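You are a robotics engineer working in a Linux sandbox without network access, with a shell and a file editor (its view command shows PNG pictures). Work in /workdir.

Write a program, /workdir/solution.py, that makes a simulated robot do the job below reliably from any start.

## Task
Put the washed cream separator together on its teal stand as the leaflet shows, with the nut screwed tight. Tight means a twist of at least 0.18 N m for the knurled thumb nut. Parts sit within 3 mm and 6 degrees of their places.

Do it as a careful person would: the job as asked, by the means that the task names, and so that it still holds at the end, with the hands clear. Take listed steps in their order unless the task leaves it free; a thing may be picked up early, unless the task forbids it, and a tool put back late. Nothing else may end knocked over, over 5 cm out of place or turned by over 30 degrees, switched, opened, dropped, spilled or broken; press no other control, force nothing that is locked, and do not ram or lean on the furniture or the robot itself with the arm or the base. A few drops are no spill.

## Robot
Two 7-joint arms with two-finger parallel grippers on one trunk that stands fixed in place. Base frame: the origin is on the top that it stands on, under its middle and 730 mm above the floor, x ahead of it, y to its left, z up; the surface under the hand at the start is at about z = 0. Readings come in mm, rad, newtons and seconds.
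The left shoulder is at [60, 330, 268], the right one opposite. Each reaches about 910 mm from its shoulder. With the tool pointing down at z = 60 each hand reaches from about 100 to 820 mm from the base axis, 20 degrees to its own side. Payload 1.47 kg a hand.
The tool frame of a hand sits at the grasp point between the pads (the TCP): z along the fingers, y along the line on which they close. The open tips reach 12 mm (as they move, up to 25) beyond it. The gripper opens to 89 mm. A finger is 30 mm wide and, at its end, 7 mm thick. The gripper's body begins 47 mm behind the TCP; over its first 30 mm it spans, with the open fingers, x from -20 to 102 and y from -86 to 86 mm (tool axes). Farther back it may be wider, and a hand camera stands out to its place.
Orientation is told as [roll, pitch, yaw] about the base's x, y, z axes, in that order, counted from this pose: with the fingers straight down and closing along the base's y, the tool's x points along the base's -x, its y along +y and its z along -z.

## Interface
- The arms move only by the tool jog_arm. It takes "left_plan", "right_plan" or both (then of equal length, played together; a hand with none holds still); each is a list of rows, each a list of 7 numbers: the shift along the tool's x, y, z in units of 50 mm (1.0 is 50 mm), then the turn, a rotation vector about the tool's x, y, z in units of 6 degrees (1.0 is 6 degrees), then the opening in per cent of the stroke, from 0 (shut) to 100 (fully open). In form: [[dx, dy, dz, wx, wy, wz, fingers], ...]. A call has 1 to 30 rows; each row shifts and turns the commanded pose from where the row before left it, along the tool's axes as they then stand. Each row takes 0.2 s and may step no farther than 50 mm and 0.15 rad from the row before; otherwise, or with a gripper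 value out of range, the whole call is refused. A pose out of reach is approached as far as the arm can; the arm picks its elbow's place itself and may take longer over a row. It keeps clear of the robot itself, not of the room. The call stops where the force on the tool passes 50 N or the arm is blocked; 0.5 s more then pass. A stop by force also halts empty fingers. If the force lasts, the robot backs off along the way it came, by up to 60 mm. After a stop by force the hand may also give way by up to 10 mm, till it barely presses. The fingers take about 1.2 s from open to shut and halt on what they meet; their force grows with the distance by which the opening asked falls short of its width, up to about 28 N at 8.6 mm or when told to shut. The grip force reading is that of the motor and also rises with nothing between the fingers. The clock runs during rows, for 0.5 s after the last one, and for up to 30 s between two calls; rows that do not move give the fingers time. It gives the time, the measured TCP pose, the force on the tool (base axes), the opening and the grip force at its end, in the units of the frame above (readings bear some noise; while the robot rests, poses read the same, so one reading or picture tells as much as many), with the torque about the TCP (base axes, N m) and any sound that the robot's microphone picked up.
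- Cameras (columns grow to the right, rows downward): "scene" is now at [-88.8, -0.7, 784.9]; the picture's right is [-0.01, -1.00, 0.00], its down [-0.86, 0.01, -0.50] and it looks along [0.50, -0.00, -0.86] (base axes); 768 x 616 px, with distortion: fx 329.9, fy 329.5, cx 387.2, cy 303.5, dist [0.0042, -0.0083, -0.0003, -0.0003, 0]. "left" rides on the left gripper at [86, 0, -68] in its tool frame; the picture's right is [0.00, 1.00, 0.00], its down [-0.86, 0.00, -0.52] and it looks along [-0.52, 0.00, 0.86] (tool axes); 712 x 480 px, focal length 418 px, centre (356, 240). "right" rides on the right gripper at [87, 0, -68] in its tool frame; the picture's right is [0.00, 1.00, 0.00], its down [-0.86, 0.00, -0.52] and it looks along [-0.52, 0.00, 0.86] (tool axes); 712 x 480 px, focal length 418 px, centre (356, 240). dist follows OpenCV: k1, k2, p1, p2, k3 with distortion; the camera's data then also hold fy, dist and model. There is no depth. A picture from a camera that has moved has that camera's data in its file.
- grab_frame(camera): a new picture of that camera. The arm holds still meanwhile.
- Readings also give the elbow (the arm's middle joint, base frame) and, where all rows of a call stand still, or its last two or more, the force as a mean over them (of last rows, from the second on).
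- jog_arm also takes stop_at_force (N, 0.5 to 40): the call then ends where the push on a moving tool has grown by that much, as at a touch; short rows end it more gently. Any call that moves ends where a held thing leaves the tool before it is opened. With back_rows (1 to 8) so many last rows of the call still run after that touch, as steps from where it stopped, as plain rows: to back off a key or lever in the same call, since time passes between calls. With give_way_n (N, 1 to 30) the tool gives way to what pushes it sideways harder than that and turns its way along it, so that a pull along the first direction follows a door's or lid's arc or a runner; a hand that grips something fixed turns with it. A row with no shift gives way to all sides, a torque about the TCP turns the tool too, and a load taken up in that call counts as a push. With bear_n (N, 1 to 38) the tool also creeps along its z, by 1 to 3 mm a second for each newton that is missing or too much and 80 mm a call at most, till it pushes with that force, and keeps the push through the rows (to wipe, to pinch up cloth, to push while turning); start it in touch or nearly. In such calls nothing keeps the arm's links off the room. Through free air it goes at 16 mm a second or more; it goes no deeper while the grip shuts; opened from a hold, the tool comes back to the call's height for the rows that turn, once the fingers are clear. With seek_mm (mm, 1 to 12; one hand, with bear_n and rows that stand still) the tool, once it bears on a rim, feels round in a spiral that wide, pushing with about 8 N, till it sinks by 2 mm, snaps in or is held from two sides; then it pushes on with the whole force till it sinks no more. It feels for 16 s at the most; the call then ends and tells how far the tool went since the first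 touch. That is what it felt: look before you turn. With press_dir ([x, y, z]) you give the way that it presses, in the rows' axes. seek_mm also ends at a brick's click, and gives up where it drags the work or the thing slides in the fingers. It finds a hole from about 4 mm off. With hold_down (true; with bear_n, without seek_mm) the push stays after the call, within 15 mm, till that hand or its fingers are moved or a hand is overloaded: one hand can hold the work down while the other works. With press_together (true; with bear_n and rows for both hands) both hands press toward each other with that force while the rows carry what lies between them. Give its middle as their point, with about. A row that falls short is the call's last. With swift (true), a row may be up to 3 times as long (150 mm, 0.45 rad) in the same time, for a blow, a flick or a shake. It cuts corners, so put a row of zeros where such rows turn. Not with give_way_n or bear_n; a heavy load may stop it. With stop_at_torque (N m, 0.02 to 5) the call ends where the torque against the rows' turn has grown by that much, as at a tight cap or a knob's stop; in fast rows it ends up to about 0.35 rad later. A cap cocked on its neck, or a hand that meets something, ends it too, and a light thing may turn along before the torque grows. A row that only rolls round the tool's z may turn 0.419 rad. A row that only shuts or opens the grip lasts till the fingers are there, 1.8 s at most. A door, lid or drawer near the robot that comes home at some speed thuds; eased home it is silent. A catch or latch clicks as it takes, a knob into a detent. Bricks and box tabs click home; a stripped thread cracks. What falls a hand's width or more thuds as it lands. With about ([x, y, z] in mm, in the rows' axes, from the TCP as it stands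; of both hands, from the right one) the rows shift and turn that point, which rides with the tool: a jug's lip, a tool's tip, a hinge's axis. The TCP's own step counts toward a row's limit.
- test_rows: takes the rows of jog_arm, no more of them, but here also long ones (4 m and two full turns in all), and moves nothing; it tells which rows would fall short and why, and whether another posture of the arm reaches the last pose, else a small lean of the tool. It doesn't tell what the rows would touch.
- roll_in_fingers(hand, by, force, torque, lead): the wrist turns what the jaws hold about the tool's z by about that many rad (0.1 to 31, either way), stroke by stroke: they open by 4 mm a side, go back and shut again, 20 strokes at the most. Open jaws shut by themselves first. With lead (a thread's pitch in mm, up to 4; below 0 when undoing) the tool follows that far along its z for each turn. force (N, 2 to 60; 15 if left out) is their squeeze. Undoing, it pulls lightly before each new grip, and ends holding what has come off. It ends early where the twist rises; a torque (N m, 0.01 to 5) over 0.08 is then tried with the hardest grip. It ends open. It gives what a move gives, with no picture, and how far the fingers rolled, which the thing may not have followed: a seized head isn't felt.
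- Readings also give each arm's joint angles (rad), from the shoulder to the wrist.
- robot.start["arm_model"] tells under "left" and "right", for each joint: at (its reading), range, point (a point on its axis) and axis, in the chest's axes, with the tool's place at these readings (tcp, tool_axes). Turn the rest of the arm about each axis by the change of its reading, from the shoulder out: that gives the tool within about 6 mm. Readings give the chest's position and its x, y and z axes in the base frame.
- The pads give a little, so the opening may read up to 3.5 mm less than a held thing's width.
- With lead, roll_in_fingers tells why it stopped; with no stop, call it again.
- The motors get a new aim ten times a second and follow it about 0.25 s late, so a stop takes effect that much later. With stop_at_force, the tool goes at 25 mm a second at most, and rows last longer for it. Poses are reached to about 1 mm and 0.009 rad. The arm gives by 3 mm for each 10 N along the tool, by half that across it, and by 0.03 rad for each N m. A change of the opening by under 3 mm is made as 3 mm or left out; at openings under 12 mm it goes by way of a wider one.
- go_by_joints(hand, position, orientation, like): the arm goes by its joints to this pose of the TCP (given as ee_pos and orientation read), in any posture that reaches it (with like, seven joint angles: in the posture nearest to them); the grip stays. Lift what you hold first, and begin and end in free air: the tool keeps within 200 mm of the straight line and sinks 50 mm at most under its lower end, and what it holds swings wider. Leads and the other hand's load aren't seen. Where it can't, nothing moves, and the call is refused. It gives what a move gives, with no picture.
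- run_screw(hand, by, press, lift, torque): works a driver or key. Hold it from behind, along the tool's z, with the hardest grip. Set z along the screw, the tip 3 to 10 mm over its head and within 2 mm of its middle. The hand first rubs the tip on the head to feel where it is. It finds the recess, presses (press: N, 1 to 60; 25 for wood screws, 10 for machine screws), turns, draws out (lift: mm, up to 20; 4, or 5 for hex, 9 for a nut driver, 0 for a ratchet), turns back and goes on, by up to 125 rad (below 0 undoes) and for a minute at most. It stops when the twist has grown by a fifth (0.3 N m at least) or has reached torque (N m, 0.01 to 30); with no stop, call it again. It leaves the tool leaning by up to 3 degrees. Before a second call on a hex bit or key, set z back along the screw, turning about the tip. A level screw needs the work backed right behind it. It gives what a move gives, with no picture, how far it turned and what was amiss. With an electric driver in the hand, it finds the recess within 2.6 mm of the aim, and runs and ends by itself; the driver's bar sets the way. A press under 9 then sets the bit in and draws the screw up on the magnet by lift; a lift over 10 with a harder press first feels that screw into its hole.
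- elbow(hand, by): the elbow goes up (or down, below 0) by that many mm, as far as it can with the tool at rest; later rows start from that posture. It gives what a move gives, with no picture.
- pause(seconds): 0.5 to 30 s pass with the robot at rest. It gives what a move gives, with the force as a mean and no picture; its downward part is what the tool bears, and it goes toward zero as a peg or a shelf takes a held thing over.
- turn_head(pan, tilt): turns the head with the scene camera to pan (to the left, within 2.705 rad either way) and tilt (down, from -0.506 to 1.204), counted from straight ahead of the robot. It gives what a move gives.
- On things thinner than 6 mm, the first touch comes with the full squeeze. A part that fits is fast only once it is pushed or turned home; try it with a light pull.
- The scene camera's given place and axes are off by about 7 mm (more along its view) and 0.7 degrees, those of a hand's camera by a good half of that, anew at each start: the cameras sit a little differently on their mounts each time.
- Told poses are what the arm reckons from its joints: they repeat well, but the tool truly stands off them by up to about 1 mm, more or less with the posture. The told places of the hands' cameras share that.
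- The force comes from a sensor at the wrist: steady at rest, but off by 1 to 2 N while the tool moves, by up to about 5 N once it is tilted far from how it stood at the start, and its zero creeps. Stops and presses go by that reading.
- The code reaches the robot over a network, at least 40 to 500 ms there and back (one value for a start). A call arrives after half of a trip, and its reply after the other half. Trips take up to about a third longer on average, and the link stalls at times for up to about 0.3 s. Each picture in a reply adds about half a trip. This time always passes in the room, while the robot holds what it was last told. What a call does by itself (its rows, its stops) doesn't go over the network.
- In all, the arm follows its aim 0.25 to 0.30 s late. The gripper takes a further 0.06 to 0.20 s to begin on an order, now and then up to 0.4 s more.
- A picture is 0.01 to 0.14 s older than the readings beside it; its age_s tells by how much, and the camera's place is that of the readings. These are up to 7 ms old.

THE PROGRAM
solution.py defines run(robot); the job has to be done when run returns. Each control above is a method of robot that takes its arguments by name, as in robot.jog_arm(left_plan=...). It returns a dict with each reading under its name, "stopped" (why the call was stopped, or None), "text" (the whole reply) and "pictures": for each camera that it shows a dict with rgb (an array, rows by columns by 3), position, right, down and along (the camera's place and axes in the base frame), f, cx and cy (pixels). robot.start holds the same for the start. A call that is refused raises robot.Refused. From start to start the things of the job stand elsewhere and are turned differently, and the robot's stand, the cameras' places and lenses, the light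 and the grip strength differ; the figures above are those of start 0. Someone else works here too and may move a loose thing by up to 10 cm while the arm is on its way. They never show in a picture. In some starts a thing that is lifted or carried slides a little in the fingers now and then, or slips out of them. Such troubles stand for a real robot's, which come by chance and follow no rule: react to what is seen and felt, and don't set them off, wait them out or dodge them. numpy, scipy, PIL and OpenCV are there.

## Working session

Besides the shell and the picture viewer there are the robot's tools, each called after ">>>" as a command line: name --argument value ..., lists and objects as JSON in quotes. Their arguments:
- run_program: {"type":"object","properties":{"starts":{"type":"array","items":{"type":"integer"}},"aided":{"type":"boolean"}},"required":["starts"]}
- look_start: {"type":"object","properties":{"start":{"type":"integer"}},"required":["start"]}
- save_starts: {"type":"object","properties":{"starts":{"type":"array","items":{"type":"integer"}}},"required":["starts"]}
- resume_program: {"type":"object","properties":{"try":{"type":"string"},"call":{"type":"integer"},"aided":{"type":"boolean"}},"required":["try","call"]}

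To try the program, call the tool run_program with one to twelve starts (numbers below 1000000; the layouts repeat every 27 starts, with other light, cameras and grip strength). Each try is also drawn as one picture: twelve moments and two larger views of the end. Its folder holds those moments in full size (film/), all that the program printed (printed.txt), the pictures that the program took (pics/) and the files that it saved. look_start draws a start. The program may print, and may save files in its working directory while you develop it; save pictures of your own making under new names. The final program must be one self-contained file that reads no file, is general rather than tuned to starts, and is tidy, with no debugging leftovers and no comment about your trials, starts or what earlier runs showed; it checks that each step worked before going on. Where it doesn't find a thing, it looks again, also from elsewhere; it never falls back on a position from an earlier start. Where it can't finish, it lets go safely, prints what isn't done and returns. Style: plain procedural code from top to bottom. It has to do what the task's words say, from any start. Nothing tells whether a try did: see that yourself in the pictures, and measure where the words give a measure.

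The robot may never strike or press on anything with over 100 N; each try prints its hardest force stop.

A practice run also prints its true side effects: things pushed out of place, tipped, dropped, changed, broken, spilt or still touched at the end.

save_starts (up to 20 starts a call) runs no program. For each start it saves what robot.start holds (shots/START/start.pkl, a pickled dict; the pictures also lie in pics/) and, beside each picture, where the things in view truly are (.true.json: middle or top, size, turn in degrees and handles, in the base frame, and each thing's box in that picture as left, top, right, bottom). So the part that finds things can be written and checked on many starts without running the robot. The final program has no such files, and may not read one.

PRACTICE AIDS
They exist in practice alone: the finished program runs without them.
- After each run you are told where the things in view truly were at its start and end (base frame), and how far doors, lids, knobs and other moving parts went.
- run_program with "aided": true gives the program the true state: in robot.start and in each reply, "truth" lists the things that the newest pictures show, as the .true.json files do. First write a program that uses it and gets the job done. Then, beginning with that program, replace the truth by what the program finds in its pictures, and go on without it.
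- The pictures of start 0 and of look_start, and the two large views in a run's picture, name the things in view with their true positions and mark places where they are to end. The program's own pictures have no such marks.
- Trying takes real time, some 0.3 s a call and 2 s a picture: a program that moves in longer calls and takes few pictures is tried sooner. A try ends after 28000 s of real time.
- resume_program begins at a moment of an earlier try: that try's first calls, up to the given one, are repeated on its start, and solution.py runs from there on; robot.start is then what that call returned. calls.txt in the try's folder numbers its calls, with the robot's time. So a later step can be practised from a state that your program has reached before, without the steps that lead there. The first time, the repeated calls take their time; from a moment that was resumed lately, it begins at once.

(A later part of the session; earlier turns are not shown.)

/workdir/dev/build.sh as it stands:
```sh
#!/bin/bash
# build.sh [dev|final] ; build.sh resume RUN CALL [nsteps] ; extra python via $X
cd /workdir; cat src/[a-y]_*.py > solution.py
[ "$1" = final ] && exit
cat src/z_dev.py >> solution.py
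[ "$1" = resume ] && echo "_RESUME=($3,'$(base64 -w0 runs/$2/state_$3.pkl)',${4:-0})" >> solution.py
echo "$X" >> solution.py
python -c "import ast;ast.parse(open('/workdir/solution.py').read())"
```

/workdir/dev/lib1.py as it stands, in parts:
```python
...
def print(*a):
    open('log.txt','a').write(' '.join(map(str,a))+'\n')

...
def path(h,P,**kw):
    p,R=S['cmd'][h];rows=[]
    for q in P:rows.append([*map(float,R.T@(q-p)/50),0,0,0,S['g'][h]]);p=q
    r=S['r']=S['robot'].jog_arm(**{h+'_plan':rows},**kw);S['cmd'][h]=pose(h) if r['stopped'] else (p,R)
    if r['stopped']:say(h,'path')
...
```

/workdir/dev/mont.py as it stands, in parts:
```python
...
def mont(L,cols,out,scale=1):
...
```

```bash
cd /workdir && cp solution.py dev/final_076.py && for s in 5015 5023; do echo == $s; cut -c1-170 runs/076_start$s/calls.txt | sed -n 30,62p; ls runs/076_start$s/pics | grep png | tr '\n' ' '; done; cat dev/mont.py; cat src/z_dev.py
```

```text
== 5015
30 76.6 s grab_frame
31 78.2 s jog_arm
32 79.2 s jog_arm
33 81.6 s go_by_joints
34 82.6 s jog_arm
35 86.5 s jog_arm
36 87.6 s jog_arm
37 88.7 s jog_arm
38 90.2 s jog_arm
39 91.4 s jog_arm
40 92.6 s jog_arm
41 92.8 s grab_frame
42 94.4 s jog_arm
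43 96.1 s jog_arm
44 99.6 s jog_arm
45 101.5 s jog_arm
46 102.4 s jog_arm
47 104.1 s jog_arm
48 105.9 s jog_arm
49 108.4 s jog_arm
50 110.6 s go_by_joints
51 111.6 s jog_arm
52 112.9 s jog_arm
53 114.4 s jog_arm
54 116.9 s go_by_joints
55 119.6 s jog_arm
56 119.7 s grab_frame
57 122.0 s go_by_joints
58 122.2 s grab_frame
59 124.2 s go_by_joints
60 124.5 s grab_frame
61 155.8 s go_by_joints
62 156.0 s grab_frame
000_left.png 000_right.png 000_scene.png 007_scene.png 009_right.png 012_right.png 014_right.png 017_right.png 019_right.png 022_right.png 024_right.png 027_right.png 029_right.png 031_right.png 035_right.png 036_right.png 050_right.png 069_right.png 071_right.png 073_right.png 076_right.png 078_right.png 080_right.png 082_right.png 084_right.png 087_right.png 089_right.png 091_right.png 094_right.png == 5023
30 82.3 s grab_frame
31 83.9 s jog_arm
32 85.1 s jog_arm
33 87.6 s go_by_joints
34 89.0 s jog_arm
35 93.1 s jog_arm
36 94.6 s jog_arm
37 95.9 s jog_arm
38 97.6 s jog_arm
39 99.0 s jog_arm
40 100.4 s jog_arm
41 100.8 s grab_frame
42 102.9 s jog_arm
43 104.7 s jog_arm
44 108.4 s jog_arm
45 110.5 s jog_arm
46 111.6 s jog_arm
47 113.2 s jog_arm
48 115.3 s jog_arm
49 118.0 s jog_arm
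50 120.3 s go_by_joints
51 121.6 s jog_arm
52 123.0 s jog_arm
53 124.8 s jog_arm
54 126.8 s go_by_joints
55 128.9 s jog_arm
56 129.3 s grab_frame
57 131.2 s go_by_joints
58 131.5 s grab_frame
59 133.8 s go_by_joints
60 134.2 s grab_frame
61 165.4 s go_by_joints
62 165.8 s grab_frame
000_left.png 000_right.png 000_scene.png 008_scene.png 010_right.png 013_right.png 015_right.png 018_right.png 020_right.png 023_right.png 026_right.png 028_right.png 031_right.png 033_right.png 037_right.png 038_right.png 052_right.png 071_right.png 073_right.png 076_right.png 079_right.png 081_right.png 083_right.png 085_right.png 088_right.png 091_right.png 093_right.png 095_right.png 098_right.png import cv2,numpy as np,sys,glob
def mont(L,cols,out,scale=1):
    L=list(L)
    h=max(x.shape[0] for x in L);w=max(x.shape[1] for x in L)
    L=[cv2.copyMakeBorder(x,0,h-x.shape[0],0,w-x.shape[1],cv2.BORDER_CONSTANT) for x in L]
    while len(L)%cols:L.append(L[0]*0)
    m=np.vstack([np.hstack(L[i:i+cols]) for i in range(0,len(L),cols)])
    if scale!=1:m=cv2.resize(m,None,fx=scale,fy=scale,interpolation=cv2.INTER_CUBIC if scale>1 else cv2.INTER_AREA)
    cv2.imwrite(out,m)


# ================= DEV ONLY
import pickle as _pk, time as _tm, traceback as _tb, base64 as _b64
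_NAMES={'seal':'seal','distributor':'distrib','disc':'cone disc','parting disc':'parting','hood':'hood','nut':'nut','skim pan':'skim','cream pan':'cream pan','float chamber':'chamber','float':'milk float','tank':'milk tank','tap':'stopper'}
_D={'t0':_tm.time(),'n':0,'pics':[],'lv':0}
def _f(x):
    if isinstance(x,tuple) and len(x)==2 and isinstance(x[1],np.ndarray) and x[1].shape==(3,3):
        t=tilt_of(x);return f"<{x[0][0]:.1f} {x[0][1]:.1f} {x[0][2]:.1f} t{min(t,180-t):.1f} y{bearing(x[1][:,0]*(1 if t<90 else -1)):.1f}>"
    if isinstance(x,dict):return 'V'
    if isinstance(x,np.ndarray):return str(x.round(2).tolist()) if x.size<8 else 'A'
    if isinstance(x,(list,tuple)):return '['+' '.join(_f(y) for y in x[:9])+']'
    if isinstance(x,(float,np.floating)):return f'{x:.2f}'
    return str(x)
def _log(k,*a):open('log.txt','a').write(f"{k} {_D['n']} "+' '.join(_f(x) for x in a)+'\n')
_command=command
def command(name,**kw):
    _D['n']+=1
    try:r=_command(name,**kw)
    except state['robot'].Refused as e:_log('!','REFUSED',name,str(e)[:150],kw.get('position'));raise
    ex=[l[:260] for l in r['text'].split('\n') if l and not l.startswith(('left_','right_','chest','head','clock','left joints','right joints','stops so'))]
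    ex=[e.replace('the force on the tool changed by as much as was asked','TOUCH').split('; the commanded')[0] for e in ex]
    h=kw.get('hand') or kw.get('camera') or ('left' if 'left_plan' in kw else 'right')
    if name=='grab_frame':
        T=r.get('truth',[]);nm=state['steps'][0][0] if state['steps'] else 'tap'
        _D['pics'].append(dict(n=_D['n'],cam=h,w=opening(h) if h!='scene' else 0,tool=tool_pose(h) if h!='scene' else None,truth=T,stack=list(state['stack']),name=nm,stand=state.get('stand'),mount={k:v.copy() for k,v in state['mount'].items()},by=[f.name for f in _tb.extract_stack() if f.name!='g'][-3]))
        _pk.dump(_D['pics'],open('pics.pkl','wb'))
        if h!='scene' and T:
            t=sorted([t for t in T if _NAMES[nm] in t['name']],key=lambda t:np.linalg.norm(tool_pose(h)[0]-t['centre']))[:1]+[t for t in T if 'stand' in t['name']]
            _log('=',*[f"{x['name'].split()[-1]} {[int(c) for c in x['centre']]} z{[int(c) for c in x['foot_top_z']]} t{x.get('tilt')} y{x['yaw']:.0f}" for x in t])
    elif name!='turn_head':
        odd=[e for e in ex if 'TOUCH' not in e and name!='roll_in_fingers']
        _log('!' if odd else 't' if ex else 'm',name[:4],tool_pose(h),'w',opening(h),r[h+'_grasp_force'],'F',np.array(r[h+'_ft_force']),*[k for k in kw if k in('bear_n','seek_mm')],*ex)
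    return r
def _wrap(n,k,show):
    fn=globals().get(n)
    if fn is None:return
    def g(*a,**kw):
        if n=='fit_part':
            _log('#',*a[1:],'clock',state['readings']['clock'],'wall',round(_tm.time()-_D['t0']),'cpu',round(_tm.process_time()));_pk.dump({k:v for k,v in state.items() if k not in('robot','readings')},open(f"state_{_D['n']}.pkl",'wb'))
        r=fn(*a,**kw);_log(k,n,*show(a,r));return r
    globals()[n]=g
_wrap('calibrate','*',lambda a,r:(state['mount'][a[0]],state['stand']))
for _n in('read_switch','spot_stand'):_wrap(_n,'*',lambda a,r:(state['stand'],))
_wrap('update_stand','s',lambda a,r:(r,state['stand'],likeness(a[0],state['stack'],state['stand'])[0]))
_wrap('identify','v',lambda a,r:[f'{n[:5]}:{max(likeness(v,waiting_model(n),p)[0] for v in a[0]):.2f}@{p[0][0]:.0f},{p[0][1]:.0f},{p[0][2]:.0f}' for (n,p) in r])
_wrap('fitted_freely','f',lambda a,r:r)
for _n in('measure_tipped','choose_side_grip','choose_landing'):_wrap(_n,'x',lambda a,r:(r,))
for _n in('close_look','take_hold','unpeg_seal','bring_over'):_wrap(_n,'*',lambda a,r:(r,))
_wrap('measure_hold','*',lambda a,r:(r,r and likeness(a[0],model_of(a[2]),chained(tool_pose(a[1]),r))[0]))
_wrap('inspect','*',lambda a,r:(r and chained(inverse(seat_pose(*a[1:])),r),_D.get('check')))
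_wrap('sits_right','x',lambda a,r:(r,bearing(chained(inverse(seat_pose(*a[:2])),a[2])[1][:,0])) if a[0] in POINTERS else (r,))
_wrap('press_disc','p',lambda a,r:(r,tool_pose(a[0])[0][2]-(BOARD+a[1]+14+finger_reach(24))))
_wrap('stand_tap_up','x',lambda a,r:())
for _n in('reseat','put_back'):_wrap(_n,'!',lambda a,r:())
_wrap('fit_part','d',lambda a,r:())
def _keep(n):
    fn=globals()[n]
    def g(*a,**kw):
        r=fn(*a,**kw)
        if _tb.extract_stack()[-2].name=='inspect':_D['check']=r[0]
        return r
    globals()[n]=g
_keep('plainest');_keep('best_match')
_run=run
def run(robot):
    if 'arm_model' in robot.start and not _RESUME:_run(robot)
    else:
        state.update(_pk.loads(_b64.b64decode(_RESUME[1])));state.update(robot=robot,readings=dict(robot.start));_D['n']=_RESUME[0]
        state['aim']={h:tool_pose(h) for h in('left','right')}
        state.setdefault('balked',[])
        if 'pegs' not in state:
            S=state['stand'][0],turn(_YAW*UP);state['pegs']=[('peg',(placed(S,np.array([-149,-151,14])),np.eye(3)))]+[('pin',(placed(S,np.array([-149-88*i,-151+105*j,17.8])),np.eye(3))) for i,j in((2,0),(3,0),(0,1),(1,1),(2,1),(0,2),(1,2),(2,2),(3,2))]
        if _RESUME[2]:state['steps']=state['steps'][:_RESUME[2]]
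        try:assemble()
        except LookupError as e:print(e)
    _log('#','END','left',len(state['steps']),'clock',state['readings']['clock'],'wall',round(_tm.time()-_D['t0']),'cpu',round(_tm.process_time()))
_RESUME=None
```

```bash
cd /workdir && python - <<'E'
import sys;sys.path.insert(0,'dev')
from mont import *
L=[cv2.imread(f'runs/076_start{s}/pics/{n}_right.png') for s,ns in((5015,('050','094')),(5023,('052','098'))) for n in ns]
mont(L,2,'dev/a.png')
E
```

```text
(no output)
```

View /workdir/dev/a.png

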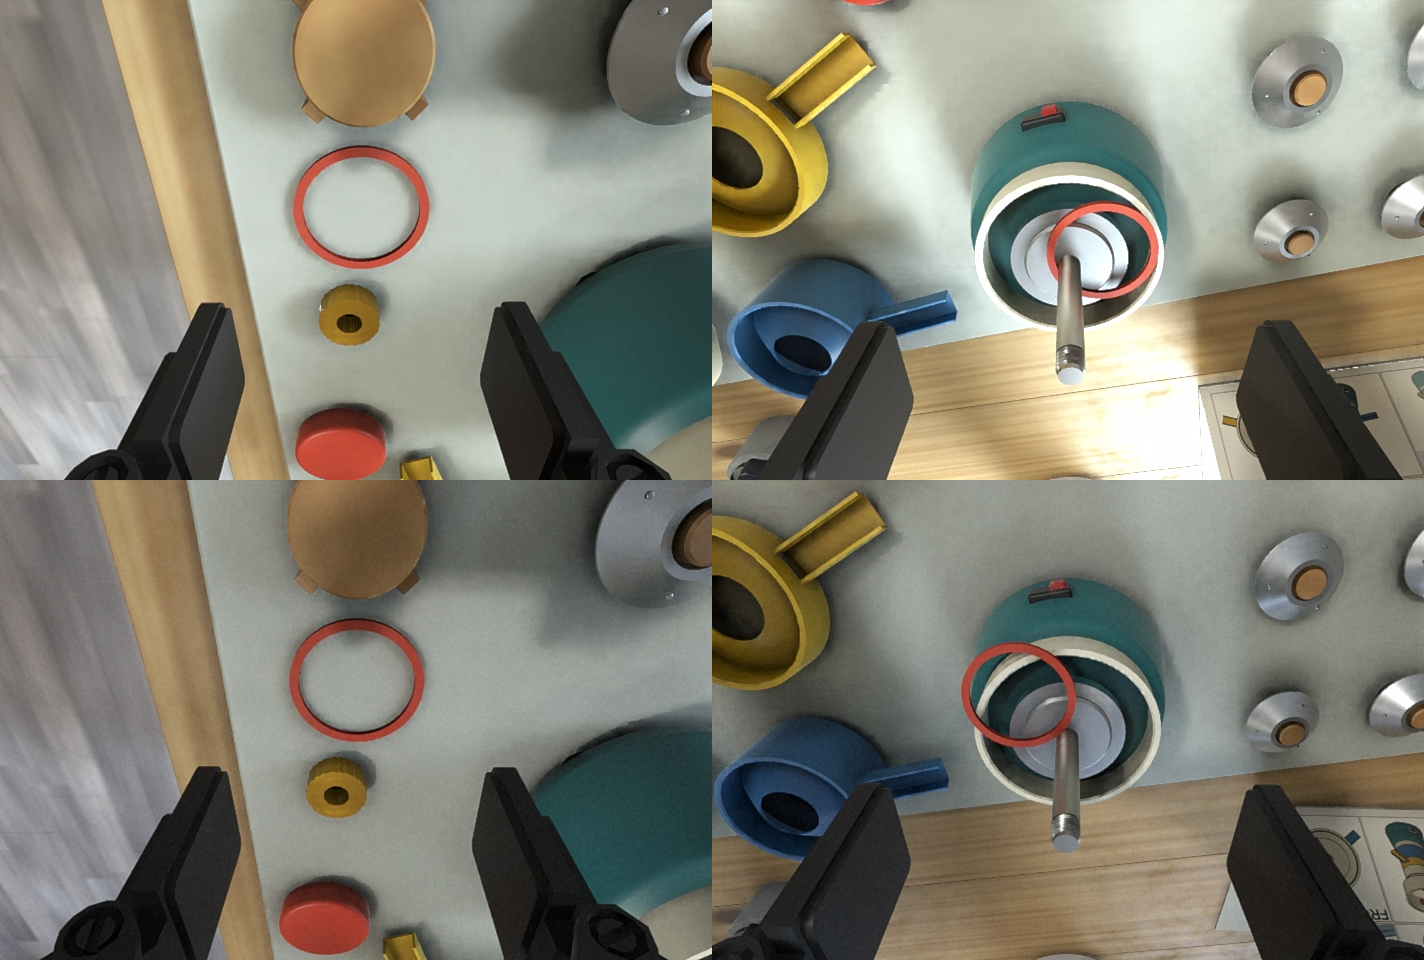

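```bash
cd /workdir
cat dev/lg.sh; X='
_fp=fit_part
def fit_part(hand,name,height):
    if name!="seal":raise SystemExit
    _fp(hand,name,height)
_r2=run
def run(robot):
    try:_r2(robot)
    except SystemExit:pass
' dev/build.sh
```

```text
#!/bin/bash
# compact log of newest (or given) run: lg.sh [dir] [from] [n]
d=${1:-$(ls -td /workdir/runs/*|head -1)}; [ -d "$d" ] || d=/workdir/runs/$1
awk -v f=${2:-0} '$2>=f' $d/log.txt | grep -v '^[vs] ' | grep -v '^m.*w 88' | awk '{k=$0; sub(/^= [0-9]+/,"=",k); if(k!=p)print; p=k}' | sed 's/ stand \[.*//; s/ F \[[^]]*\]//' | cut -c1-140 | head -${3:-70}
```

>>> run_program --starts '[5015,5023,5012]' --aided true

```text
start 5015: the program ran to its end; ended at 128 s after 61 calls; force stops 0; side effects: none; picture: runs/077_start5015/film.png
truly, at the start (base frame, mm): separator stand middle [432.0, -80.0, 96.0], turned 137.0 degrees; rubber bowl seal middle [644.0, -73.0, 28.0], turned 137.0 degrees; milk distributor middle [709.0, -133.0, 35.0], turned 137.0 degrees; cone disc middle [773.0, -193.0, 36.0], turned 137.0 degrees; cone disc middle [837.0, -253.0, 36.0], turned 137.0 degrees; cone disc middle [573.0, -150.0, 36.0], turned 137.0 degrees; cone disc middle [637.0, -210.0, 36.0], turned 137.0 degrees; cone disc middle [701.0, -270.0, 36.0], turned 137.0 degrees; cone disc middle [501.0, -226.0, 36.0], turned 137.0 degrees; cone disc middle [565.0, -286.0, 36.0], turned 137.0 degrees; cone disc middle [630.0, -346.0, 36.0], turned 137.0 degrees; brass parting disc middle [694.0, -406.0, 44.0], turned 137.0 degrees; bowl hood middle [766.0, -330.0, 45.0], turned 137.0 degrees; skim milk pan middle [260.0, 6.0, 41.0], turned -43.0 degrees; cream pan middle [372.0, 107.0, 30.0], turned -23.0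 degrees; float chamber middle [250.0, 296.0, 32.0], turned 137.0 degrees
truly, at the end (base frame, mm): separator stand middle [432.0, -80.0, 96.0], turned 137.0 degrees; rubber bowl seal middle [433.0, -79.0, 102.0], turned -166.0 degrees; milk distributor middle [709.0, -133.0, 35.0], turned 137.0 degrees; cone disc middle [773.0, -193.0, 36.0], turned 137.0 degrees; cone disc middle [837.0, -253.0, 36.0], turned 137.0 degrees; cone disc middle [573.0, -150.0, 36.0], turned 137.0 degrees; cone disc middle [637.0, -210.0, 36.0], turned 137.0 degrees; cone disc middle [701.0, -270.0, 36.0], turned 137.0 degrees; cone disc middle [501.0, -226.0, 36.0], turned 137.0 degrees; cone disc middle [565.0, -286.0, 36.0], turned 137.0 degrees; cone disc middle [630.0, -346.0, 36.0], turned 137.0 degrees; brass parting disc middle [694.0, -406.0, 44.0], turned 137.0 degrees; bowl hood middle [766.0, -330.0, 45.0], turned 137.0 degrees; skim milk pan middle [260.0, 6.0, 41.0], turned -43.0 degrees; cream pan middle [372.0, 107.0, 30.0], turned -23.0 degrees; float chamber middle [250.0, 296.0, 32.0], turned 137.0 degrees

start 5023: the program ran to its end; ended at 139 s after 61 calls; force stops 0; side effects: none; picture: runs/077_start5023/film.png
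truly, at the start (base frame, mm): separator stand middle [424.0, -71.0, 96.0], turned 135.0 degrees; rubber bowl seal middle [636.0, -71.0, 28.0], turned 135.0 degrees; milk distributor middle [699.0, -133.0, 35.0], turned 135.0 degrees; cone disc middle [761.0, -195.0, 36.0], turned 135.0 degrees; cone disc middle [823.0, -257.0, 36.0], turned 135.0 degrees; cone disc middle [562.0, -145.0, 36.0], turned 135.0 degrees; cone disc middle [624.0, -207.0, 36.0], turned 135.0 degrees; cone disc middle [687.0, -269.0, 36.0], turned 135.0 degrees; cone disc middle [488.0, -219.0, 36.0], turned 135.0 degrees; cone disc middle [550.0, -281.0, 36.0], turned 135.0 degrees; cone disc middle [612.0, -344.0, 36.0], turned 135.0 degrees; brass parting disc middle [675.0, -406.0, 44.0], turned 135.0 degrees; bowl hood middle [749.0, -332.0, 45.0], turned 135.0 degrees; skim milk pan middle [255.0, 21.0, 41.0], turned -45.0 degrees; cream pan middle [370.0, 118.0, 30.0], turned -25.0 degrees; float chamber middle [255.0, 311.0, 32.0], turned 135.0 degrees
truly, at the end (base frame, mm): separator stand middle [424.0, -71.0, 96.0], turned 135.0 degrees; rubber bowl seal middle [424.0, -70.0, 102.0], turned -159.0 degrees; milk distributor middle [699.0, -133.0, 35.0], turned 135.0 degrees; cone disc middle [761.0, -195.0, 36.0], turned 135.0 degrees; cone disc middle [823.0, -257.0, 36.0], turned 135.0 degrees; cone disc middle [562.0, -145.0, 36.0], turned 135.0 degrees; cone disc middle [624.0, -207.0, 36.0], turned 135.0 degrees; cone disc middle [687.0, -269.0, 36.0], turned 135.0 degrees; cone disc middle [488.0, -219.0, 36.0], turned 135.0 degrees; cone disc middle [550.0, -281.0, 36.0], turned 135.0 degrees; cone disc middle [612.0, -344.0, 36.0], turned 135.0 degrees; brass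 parting disc middle [675.0, -406.0, 44.0], turned 135.0 degrees; bowl hood middle [749.0, -332.0, 45.0], turned 135.0 degrees; skim milk pan middle [255.0, 21.0, 41.0], turned -45.0 degrees; cream pan middle [370.0, 118.0, 30.0], turned -25.0 degrees; float chamber middle [255.0, 311.0, 32.0], turned 135.0 degrees

start 5012: the program ran to its end; ended at 134 s after 64 calls; force stops 0; side effects: none; picture: runs/077_start5012/film.png
truly, at the start (base frame, mm): separator stand middle [464.0, -94.0, 96.0], turned 136.0 degrees; rubber bowl seal middle [676.0, -90.0, 28.0], turned 136.0 degrees; milk distributor middle [740.0, -150.0, 35.0], turned 136.0 degrees; cone disc middle [803.0, -211.0, 36.0], turned 136.0 degrees; cone disc middle [867.0, -272.0, 36.0], turned 136.0 degrees; cone disc middle [604.0, -165.0, 36.0], turned 136.0 degrees; cone disc middle [667.0, -226.0, 36.0], turned 136.0 degrees; cone disc middle [731.0, -287.0, 36.0], turned 136.0 degrees; cone disc middle [531.0, -241.0, 36.0], turned 136.0 degrees; cone disc middle [595.0, -302.0, 36.0], turned 136.0 degrees; cone disc middle [658.0, -363.0, 36.0], turned 136.0 degrees; brass parting disc middle [722.0, -424.0, 44.0], turned 136.0 degrees; bowl hood middle [794.0, -348.0, 45.0], turned 136.0 degrees; skim milk pan middle [292.0, -6.0, 41.0], turned -44.0 degrees; cream pan middle [406.0, 93.0, 30.0], turned -24.0 degrees; float chamber middle [286.0, 284.0, 32.0], turned 136.0 degrees
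truly, at the end (base frame, mm): separator stand middle [464.0, -94.0, 96.0], turned 136.0 degrees; rubber bowl seal middle [464.0, -94.0, 102.0], turned 167.0 degrees; milk distributor middle [740.0, -150.0, 35.0], turned 136.0 degrees; cone disc middle [803.0, -211.0, 36.0], turned 136.0 degrees; cone disc middle [867.0, -272.0, 36.0], turned 136.0 degrees; cone disc middle [604.0, -165.0, 36.0], turned 136.0 degrees; cone disc middle [667.0, -226.0, 36.0], turned 136.0 degrees; cone disc middle [731.0, -287.0, 36.0], turned 136.0 degrees; cone disc middle [531.0, -241.0, 36.0], turned 136.0 degrees; cone disc middle [595.0, -302.0, 36.0], turned 136.0 degrees; cone disc middle [658.0, -363.0, 36.0], turned 136.0 degrees; brass parting disc middle [722.0, -424.0, 44.0], turned 136.0 degrees; bowl hood middle [794.0, -348.0, 45.0], turned 136.0 degrees; skim milk pan middle [292.0, -6.0, 41.0], turned -44.0 degrees; cream pan middle [406.0, 93.0, 30.0], turned -24.0 degrees; float chamber middle [286.0, 284.0, 32.0], turned 136.0 degrees
```

```bash
cd /workdir && for s in 5015 5023 5012; do echo == $s; awk '$2>=41' runs/077_start$s/log.txt | grep -v '^[vs] '| cut -c1-130 | head -24; done; ls runs/077_start5015/pics | grep png | tail -4
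```

```text
== 5015
= 41 seal [598, -27, 14] z[12, 15] t0 y137 stand [432, -80, 96] z[12, 179] t0 y137
* 41 unpeg_seal <598.8 -27.2 12.0 t0.0 y0.0>
m 42 jog_ <598.5 -26.9 108.8 t0.0 y135.1> w 20.30 0.10 F [-0.2, 0.1, -0.1]
m 43 jog_ <603.6 -3.5 96.6 t0.2 y170.2> w 20.30 0.00 F [-0.3, -0.1, 0.0]
m 44 jog_ <603.3 -2.6 39.5 t0.2 y170.1> w 20.30 0.10 F [-0.1, 0.2, -0.1]
t 45 jog_ <603.3 -2.8 37.4 t0.2 y170.1> w 20.30 0.10 F [-0.4, -0.2, 0.4] stopped in row 6 (right hand): TOUCH
m 46 jog_ <603.3 -2.7 37.4 t0.1 y170.1> w 20.30 0.00 F [-1.2, -0.7, 2.5]
m 47 jog_ <603.3 -2.2 37.0 t0.0 y170.1> w 7.40 27.60 F [-0.2, 1.8, 1.7]
* 47 take_hold <-0.1 25.0 25.0 t0.0 y170.1>
m 48 jog_ <603.1 -2.6 68.7 t0.1 y170.1> w 7.40 28.10 F [-0.2, -0.1, -0.3]
m 49 jog_ <602.1 -2.8 247.7 t0.3 y170.1> w 7.40 27.60 F [-0.1, 0.0, -0.2]
m 50 go_b <406.7 -53.7 248.9 t28.1 y-136.0> w 7.40 27.90 F [-0.1, 0.4, 0.3]
m 51 jog_ <406.9 -53.3 228.4 t28.1 y-136.1> w 7.40 27.50 F [-0.4, -0.3, 0.5]
= 52 seal [430, -77, 220] z[199, 240] t28 y-165 stand [432, -80, 96] z[12, 179] t0 y137
m 53 jog_ <407.3 -53.4 133.0 t28.1 y-136.1> w 7.40 27.90 F [-0.1, 0.3, 0.4]
t 54 jog_ <406.6 -52.0 124.9 t28.1 y-136.1> w 7.40 28.10 F [-0.3, 0.0, 0.9] stopped in row 8 (right hand): TOUCH
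m 55 jog_ <406.6 -52.8 126.1 t28.1 y-136.2> w 7.40 28.30 F [-0.2, 0.1, 0.2]
m 56 jog_ <406.8 -52.8 126.6 t28.1 y-136.2> w 14.40 0.10 F [0.9, -1.3, 2.0]
m 57 jog_ <396.7 -42.7 152.7 t28.1 y-136.1> w 14.80 0.20 F [0.1, 0.1, 0.0]
m 58 jog_ <396.5 -42.9 224.0 t28.0 y-136.1> w 14.80 0.10 F [-0.2, 0.0, 0.3]
m 59 go_b <468.9 -52.6 223.2 t0.3 y-142.8> w 14.80 0.00 F [0.0, 0.0, -0.1]
m 60 jog_ <468.8 -52.7 224.2 t0.2 y-142.8> w 88.90 0.00 F [-0.1, -0.1, 0.1]
= 61 seal [433, -79, 102] z[100, 103] t0 y-166 stand [432, -80, 96] z[12, 179] t0 y137
* 61 inspect <0.4 1.0 0.0 t0.0 y0.0> 0.61
== 5023
= 41 seal [590, -25, 14] z[12, 15] t0 y135 stand [424, -71, 96] z[12, 179] t0 y135
* 41 unpeg_seal <590.4 -25.7 12.0 t0.0 y0.0>
m 42 jog_ <590.5 -25.2 109.0 t0.1 y134.9> w 19.60 0.00 F [-0.1, 0.0, 0.0]
m 43 jog_ <599.1 -2.4 95.4 t0.2 y160.0> w 19.60 0.10 F [0.0, 0.0, 0.1]
m 44 jog_ <598.9 -2.1 40.1 t0.1 y159.9> w 19.60 0.10 F [-0.1, 0.1, 0.1]
t 45 jog_ <599.1 -1.9 37.0 t0.1 y159.9> w 19.60 0.00 F [0.0, 0.0, 0.2] stopped in row 5 (right hand): TOUCH
m 46 jog_ <599.2 -1.9 36.9 t0.1 y159.9> w 19.60 0.10 F [-1.0, -0.6, 2.2]
m 47 jog_ <599.2 -1.7 36.7 t0.0 y159.9> w 8.80 28.40 F [0.0, 0.3, 2.1]
* 47 take_hold <-0.0 25.0 24.7 t0.0 y159.9>
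m 48 jog_ <599.2 -2.2 68.5 t0.1 y159.9> w 8.80 27.40 F [-0.1, -0.1, -0.1]
m 49 jog_ <598.8 -2.3 248.9 t0.1 y159.9> w 8.80 28.20 F [0.0, -0.2, 0.2]
m 50 go_b <397.7 -45.5 248.9 t28.3 y-134.5> w 8.80 27.60 F [0.0, 0.0, -0.2]
m 51 jog_ <397.5 -45.6 228.0 t28.3 y-134.6> w 8.80 28.20 F [0.0, 0.0, -0.3]
= 52 seal [421, -69, 219] z[199, 239] t29 y-156 stand [424, -71, 96] z[12, 179] t0 y135
m 53 jog_ <397.5 -45.0 132.1 t28.3 y-134.7> w 8.80 28.40 F [0.0, 0.0, -0.2]
t 54 jog_ <397.6 -44.2 124.9 t28.2 y-134.6> w 8.80 28.00 F [0.0, 0.0, 0.4] stopped in row 8 (right hand): TOUCH
m 55 jog_ <397.5 -44.4 126.1 t28.2 y-134.6> w 8.80 27.70 F [0.1, -0.1, 0.1]
m 56 jog_ <397.8 -44.8 126.5 t28.3 y-134.7> w 14.40 0.10 F [1.0, -1.1, 1.2]
m 57 jog_ <386.7 -33.9 153.2 t28.2 y-134.6> w 14.80 0.00 F [0.1, 0.0, -0.1]
m 58 jog_ <387.1 -34.5 223.5 t28.1 y-134.6> w 14.80 0.00 F [0.1, 0.0, -0.4]
m 59 go_b <459.2 -43.0 223.7 t0.2 y-141.3> w 14.80 0.10 F [0.1, 0.0, -0.1]
m 60 jog_ <459.5 -43.0 223.9 t0.2 y-141.3> w 88.30 0.00 F [0.1, -0.1, 0.0]
= 61 seal [424, -70, 102] z[100, 105] t1 y-159 stand [424, -71, 96] z[12, 179] t0 y135
* 61 inspect <-0.4 0.3 0.0 t0.0 y0.0> 0.82
== 5012
= 41 seal [647, -32, 14] z[12, 15] t0 y136 stand [464, -94, 96] z[12, 179] t0 y136
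* 41 unpeg_seal <647.3 -30.0 12.0 t0.0 y0.0>
m 42 jog_ <646.6 -29.4 109.3 t0.2 y117.0> w 20.40 0.00 F [0.1, -0.2, 0.1]
m 43 jog_ <646.1 -30.2 222.5 t0.2 y117.0> w 20.40 0.00 F [-0.2, -0.2, -0.4]
m 44 go_b <643.4 -5.3 224.4 t0.2 y-170.0> w 20.40 0.00 F [-0.2, -0.1, 0.1]
m 45 jog_ <643.0 -5.3 96.7 t0.2 y-170.1> w 20.40 0.20 F [0.0, 0.0, -0.1]
m 46 jog_ <643.0 -5.3 96.8 t0.2 y-170.1> w 20.40 0.00 F [-0.1, 0.0, -0.1]
m 47 jog_ <643.0 -5.1 40.7 t0.2 y-170.1> w 20.40 0.10 F [0.1, -0.1, 0.0]
t 48 jog_ <642.6 -5.1 37.8 t0.2 y-170.1> w 20.00 0.10 F [-0.5, -0.4, 0.8] stopped in row 6 (right hand): TOUCH
m 49 jog_ <642.6 -5.1 37.8 t0.2 y-170.0> w 20.00 0.10 F [-1.0, -0.7, 2.0]
m 50 jog_ <642.7 -4.9 37.5 t0.1 y-170.0> w 8.00 28.00 F [-0.2, 0.2, 2.3]
* 50 take_hold <0.1 25.0 25.5 t0.1 y-170.0>
m 51 jog_ <642.7 -5.2 69.2 t0.2 y-170.0> w 8.00 27.30 F [0.0, 0.0, 0.1]
m 52 jog_ <642.5 -5.7 249.6 t0.2 y-170.0> w 8.00 28.30 F [-0.2, -0.2, 0.1]
m 53 go_b <439.7 -64.4 248.8 t28.1 y-139.8> w 8.00 27.70 F [-1.0, 0.3, -0.1]
m 54 jog_ <439.6 -64.8 228.1 t28.1 y-139.8> w 8.00 27.90 F [-1.0, 0.1, -0.6]
= 55 seal [461, -92, 219] z[198, 239] t28 y170 stand [464, -94, 96] z[12, 179] t0 y136
m 56 jog_ <439.6 -64.2 132.3 t28.0 y-139.8> w 8.00 27.60 F [-0.9, 0.0, 0.0]
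t 57 jog_ <439.4 -63.8 125.5 t28.0 y-139.8> w 8.00 27.90 F [-1.0, 0.2, 0.2] stopped in row 8 (right hand): TOUCH
m 58 jog_ <439.5 -64.2 126.2 t28.0 y-139.8> w 8.00 27.70 F [-0.9, 0.2, 0.1]
m 59 jog_ <439.9 -64.4 127.3 t28.1 y-139.9> w 14.80 0.10 F [0.9, -0.7, 0.5]
m 60 jog_ <429.9 -52.6 153.8 t28.0 y-139.8> w 15.20 0.20 F [-1.0, 0.2, 0.0]
m 61 jog_ <429.4 -53.2 224.3 t28.0 y-139.8> w 15.20 0.10 F [-1.0, 0.1, 0.1]
m 62 go_b <501.3 -67.5 223.6 t0.3 y-145.8> w 15.20 0.10 F [-0.1, -0.4, 0.0]
036_right.png
050_right.png
063_right.png
074_right.png
```

```bash
cd /workdir && cat > solution.py <<'E'
import numpy as np
def run(robot):
    def show(tag,r):
        t=[x for x in r.get('truth',[]) if 'seal' in x['name']]
        print(tag,r['clock'],r['right_ee_pos'],r['right_gripper_width'],r['right_grasp_force'],[(x['centre'],x['foot_top_z'],x.get('tilt')) for x in t])
    show('start',robot.start)
    for k in range(3):
        show('pause',robot.pause(seconds=0.5 if k==0 else 2))
        r=robot.grab_frame(camera='right');print([(x['centre'],x['foot_top_z'],x.get('tilt')) for x in r.get('truth',[]) if 'seal' in x['name']])
E
```

```text
(no output)
```

>>> resume_program --try "076_start5023" --call 49 --aided true

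```text
start 5023: the program ran to its end; ended at 127 s after 6 calls; force stops 0; side effects: sp seal is still touched; picture: runs/078_start5023/film.png
truly, at the start (base frame, mm): separator stand middle [424.0, -71.0, 96.0], turned 135.0 degrees; rubber bowl seal middle [636.0, -71.0, 28.0], turned 135.0 degrees; milk distributor middle [699.0, -133.0, 35.0], turned 135.0 degrees; cone disc middle [761.0, -195.0, 36.0], turned 135.0 degrees; cone disc middle [823.0, -257.0, 36.0], turned 135.0 degrees; cone disc middle [562.0, -145.0, 36.0], turned 135.0 degrees; cone disc middle [624.0, -207.0, 36.0], turned 135.0 degrees; cone disc middle [687.0, -269.0, 36.0], turned 135.0 degrees; cone disc middle [488.0, -219.0, 36.0], turned 135.0 degrees; cone disc middle [550.0, -281.0, 36.0], turned 135.0 degrees; cone disc middle [612.0, -344.0, 36.0], turned 135.0 degrees; brass parting disc middle [675.0, -406.0, 44.0], turned 135.0 degrees; bowl hood middle [749.0, -332.0, 45.0], turned 135.0 degrees; skim milk pan middle [255.0, 21.0, 41.0], turned -45.0 degrees; cream pan middle [370.0, 118.0, 30.0], turned -25.0 degrees; float chamber middle [255.0, 311.0, 32.0], turned 135.0 degrees
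truly, at the end (base frame, mm): separator stand middle [424.0, -71.0, 96.0], turned 135.0 degrees; rubber bowl seal middle [591.0, -26.0, 224.0], turned 135.0 degrees; milk distributor middle [699.0, -133.0, 35.0], turned 135.0 degrees; cone disc middle [761.0, -195.0, 36.0], turned 135.0 degrees; cone disc middle [823.0, -257.0, 36.0], turned 135.0 degrees; cone disc middle [562.0, -145.0, 36.0], turned 135.0 degrees; cone disc middle [624.0, -207.0, 36.0], turned 135.0 degrees; cone disc middle [687.0, -269.0, 36.0], turned 135.0 degrees; cone disc middle [488.0, -219.0, 36.0], turned 135.0 degrees; cone disc middle [550.0, -281.0, 36.0], turned 135.0 degrees; cone disc middle [612.0, -344.0, 36.0], turned 135.0 degrees; brass parting disc middle [675.0, -406.0, 44.0], turned 135.0 degrees; bowl hood middle [749.0, -332.0, 45.0], turned 135.0 degrees; skim milk pan middle [255.0, 21.0, 41.0], turned -45.0 degrees; cream pan middle [370.0, 118.0, 30.0], turned -25.0 degrees; float chamber middle [255.0, 311.0, 32.0], turned 135.0 degrees
start 118.0 [595.1, -1.3, 247.1] 7.6 28.0 [([591.0, -26.0, 224.0], [222.0, 226.0], 0)]
pause 119.3 [595.2, -1.2, 247.4] 7.6 28.1 [([591.0, -26.0, 224.0], [223.0, 226.0], 0)]
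[([591.0, -26.0, 224.0], [223.0, 226.0], 0)]
pause 122.7 [595.2, -1.2, 247.4] 7.6 27.5 [([591.0, -26.0, 224.0], [223.0, 226.0], 0)]
[([591.0, -26.0, 224.0], [223.0, 226.0], 0)]
pause 126.0 [595.2, -1.2, 247.4] 7.6 28.1 [([591.0, -26.0, 224.0], [223.0, 226.0], 0)]
[([591.0, -26.0, 224.0], [223.0, 226.0], 0)]
```

```bash
cd /workdir && X='
def assemble():
    h="right";state["fingers"][h]=0;state["width"]=9
    a=tool_pose(h)
    side = easy_yaw(h, state["stand"][0]) - 80
    b=a[0]+(-150,-40,0),leaning(side, 28) @ pointing_down(side + 90)
    out=[]
    for k in range(14):
        for p in (b,raised(b,-20),a):
            (glide(h,p) if p[0][2]<a[0][2]-5 else travel(h,p,200))
            out.append(opening(h))
        if not holds(h):break
    print(out);look(h)
' dev/build.sh resume 077_start5023 $(ls runs/077_start5023/state_* | sed 's/.*_//;s/.pkl//' | sort -n | head -1)
```

```text
(no output)
```

>>> resume_program --try "076_start5023" --call 49 --aided true

```text
start 5023: the program ran to its end; ended at 178 s after 35 calls; force stops 0; side effects: none; picture: runs/079_start5023/film.png
truly, at the start (base frame, mm): separator stand middle [424.0, -71.0, 96.0], turned 135.0 degrees; rubber bowl seal middle [636.0, -71.0, 28.0], turned 135.0 degrees; milk distributor middle [699.0, -133.0, 35.0], turned 135.0 degrees; cone disc middle [761.0, -195.0, 36.0], turned 135.0 degrees; cone disc middle [823.0, -257.0, 36.0], turned 135.0 degrees; cone disc middle [562.0, -145.0, 36.0], turned 135.0 degrees; cone disc middle [624.0, -207.0, 36.0], turned 135.0 degrees; cone disc middle [687.0, -269.0, 36.0], turned 135.0 degrees; cone disc middle [488.0, -219.0, 36.0], turned 135.0 degrees; cone disc middle [550.0, -281.0, 36.0], turned 135.0 degrees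; cone disc middle [612.0, -344.0, 36.0], turned 135.0 degrees; brass parting disc middle [675.0, -406.0, 44.0], turned 135.0 degrees; bowl hood middle [749.0, -332.0, 45.0], turned 135.0 degrees; skim milk pan middle [255.0, 21.0, 41.0], turned -45.0 degrees; cream pan middle [370.0, 118.0, 30.0], turned -25.0 degrees; float chamber middle [255.0, 311.0, 32.0], turned 135.0 degrees
truly, at the end (base frame, mm): separator stand middle [424.0, -71.0, 96.0], turned 135.0 degrees; rubber bowl seal middle [548.0, -36.0, 14.0], turned 19.0 degrees; milk distributor middle [699.0, -133.0, 35.0], turned 135.0 degrees; cone disc middle [761.0, -195.0, 36.0], turned 135.0 degrees; cone disc middle [823.0, -257.0, 36.0], turned 135.0 degrees; cone disc middle [562.0, -145.0, 36.0], turned 135.0 degrees; cone disc middle [624.0, -207.0, 36.0], turned 135.0 degrees; cone disc middle [687.0, -269.0, 36.0], turned 135.0 degrees; cone disc middle [488.0, -219.0, 36.0], turned 135.0 degrees; cone disc middle [550.0, -281.0, 36.0], turned 135.0 degrees; cone disc middle [612.0, -344.0, 36.0], turned 135.0 degrees; brass parting disc middle [675.0, -406.0, 44.0], turned 135.0 degrees; bowl hood middle [749.0, -332.0, 45.0], turned 135.0 degrees; skim milk pan middle [255.0, 21.0, 41.0], turned -45.0 degrees; cream pan middle [370.0, 118.0, 30.0], turned -25.0 degrees; float chamber middle [255.0, 311.0, 32.0], turned 135.0 degrees
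[7.6, 7.6, 7.6, 7.6, 7.6, 7.6, 7.6, 7.6, 7.6, 7.6, 7.6, 7.6, 7.6, 7.6, 7.6, 7.6, 7.6, 7.6, 7.6, 7.6, 7.6, 7.6, 7.6, 7.6, 7.6, 7.6, 7.6, 7.6, 7.6, 7.6, 7.6, 7.6, 0.0]
```

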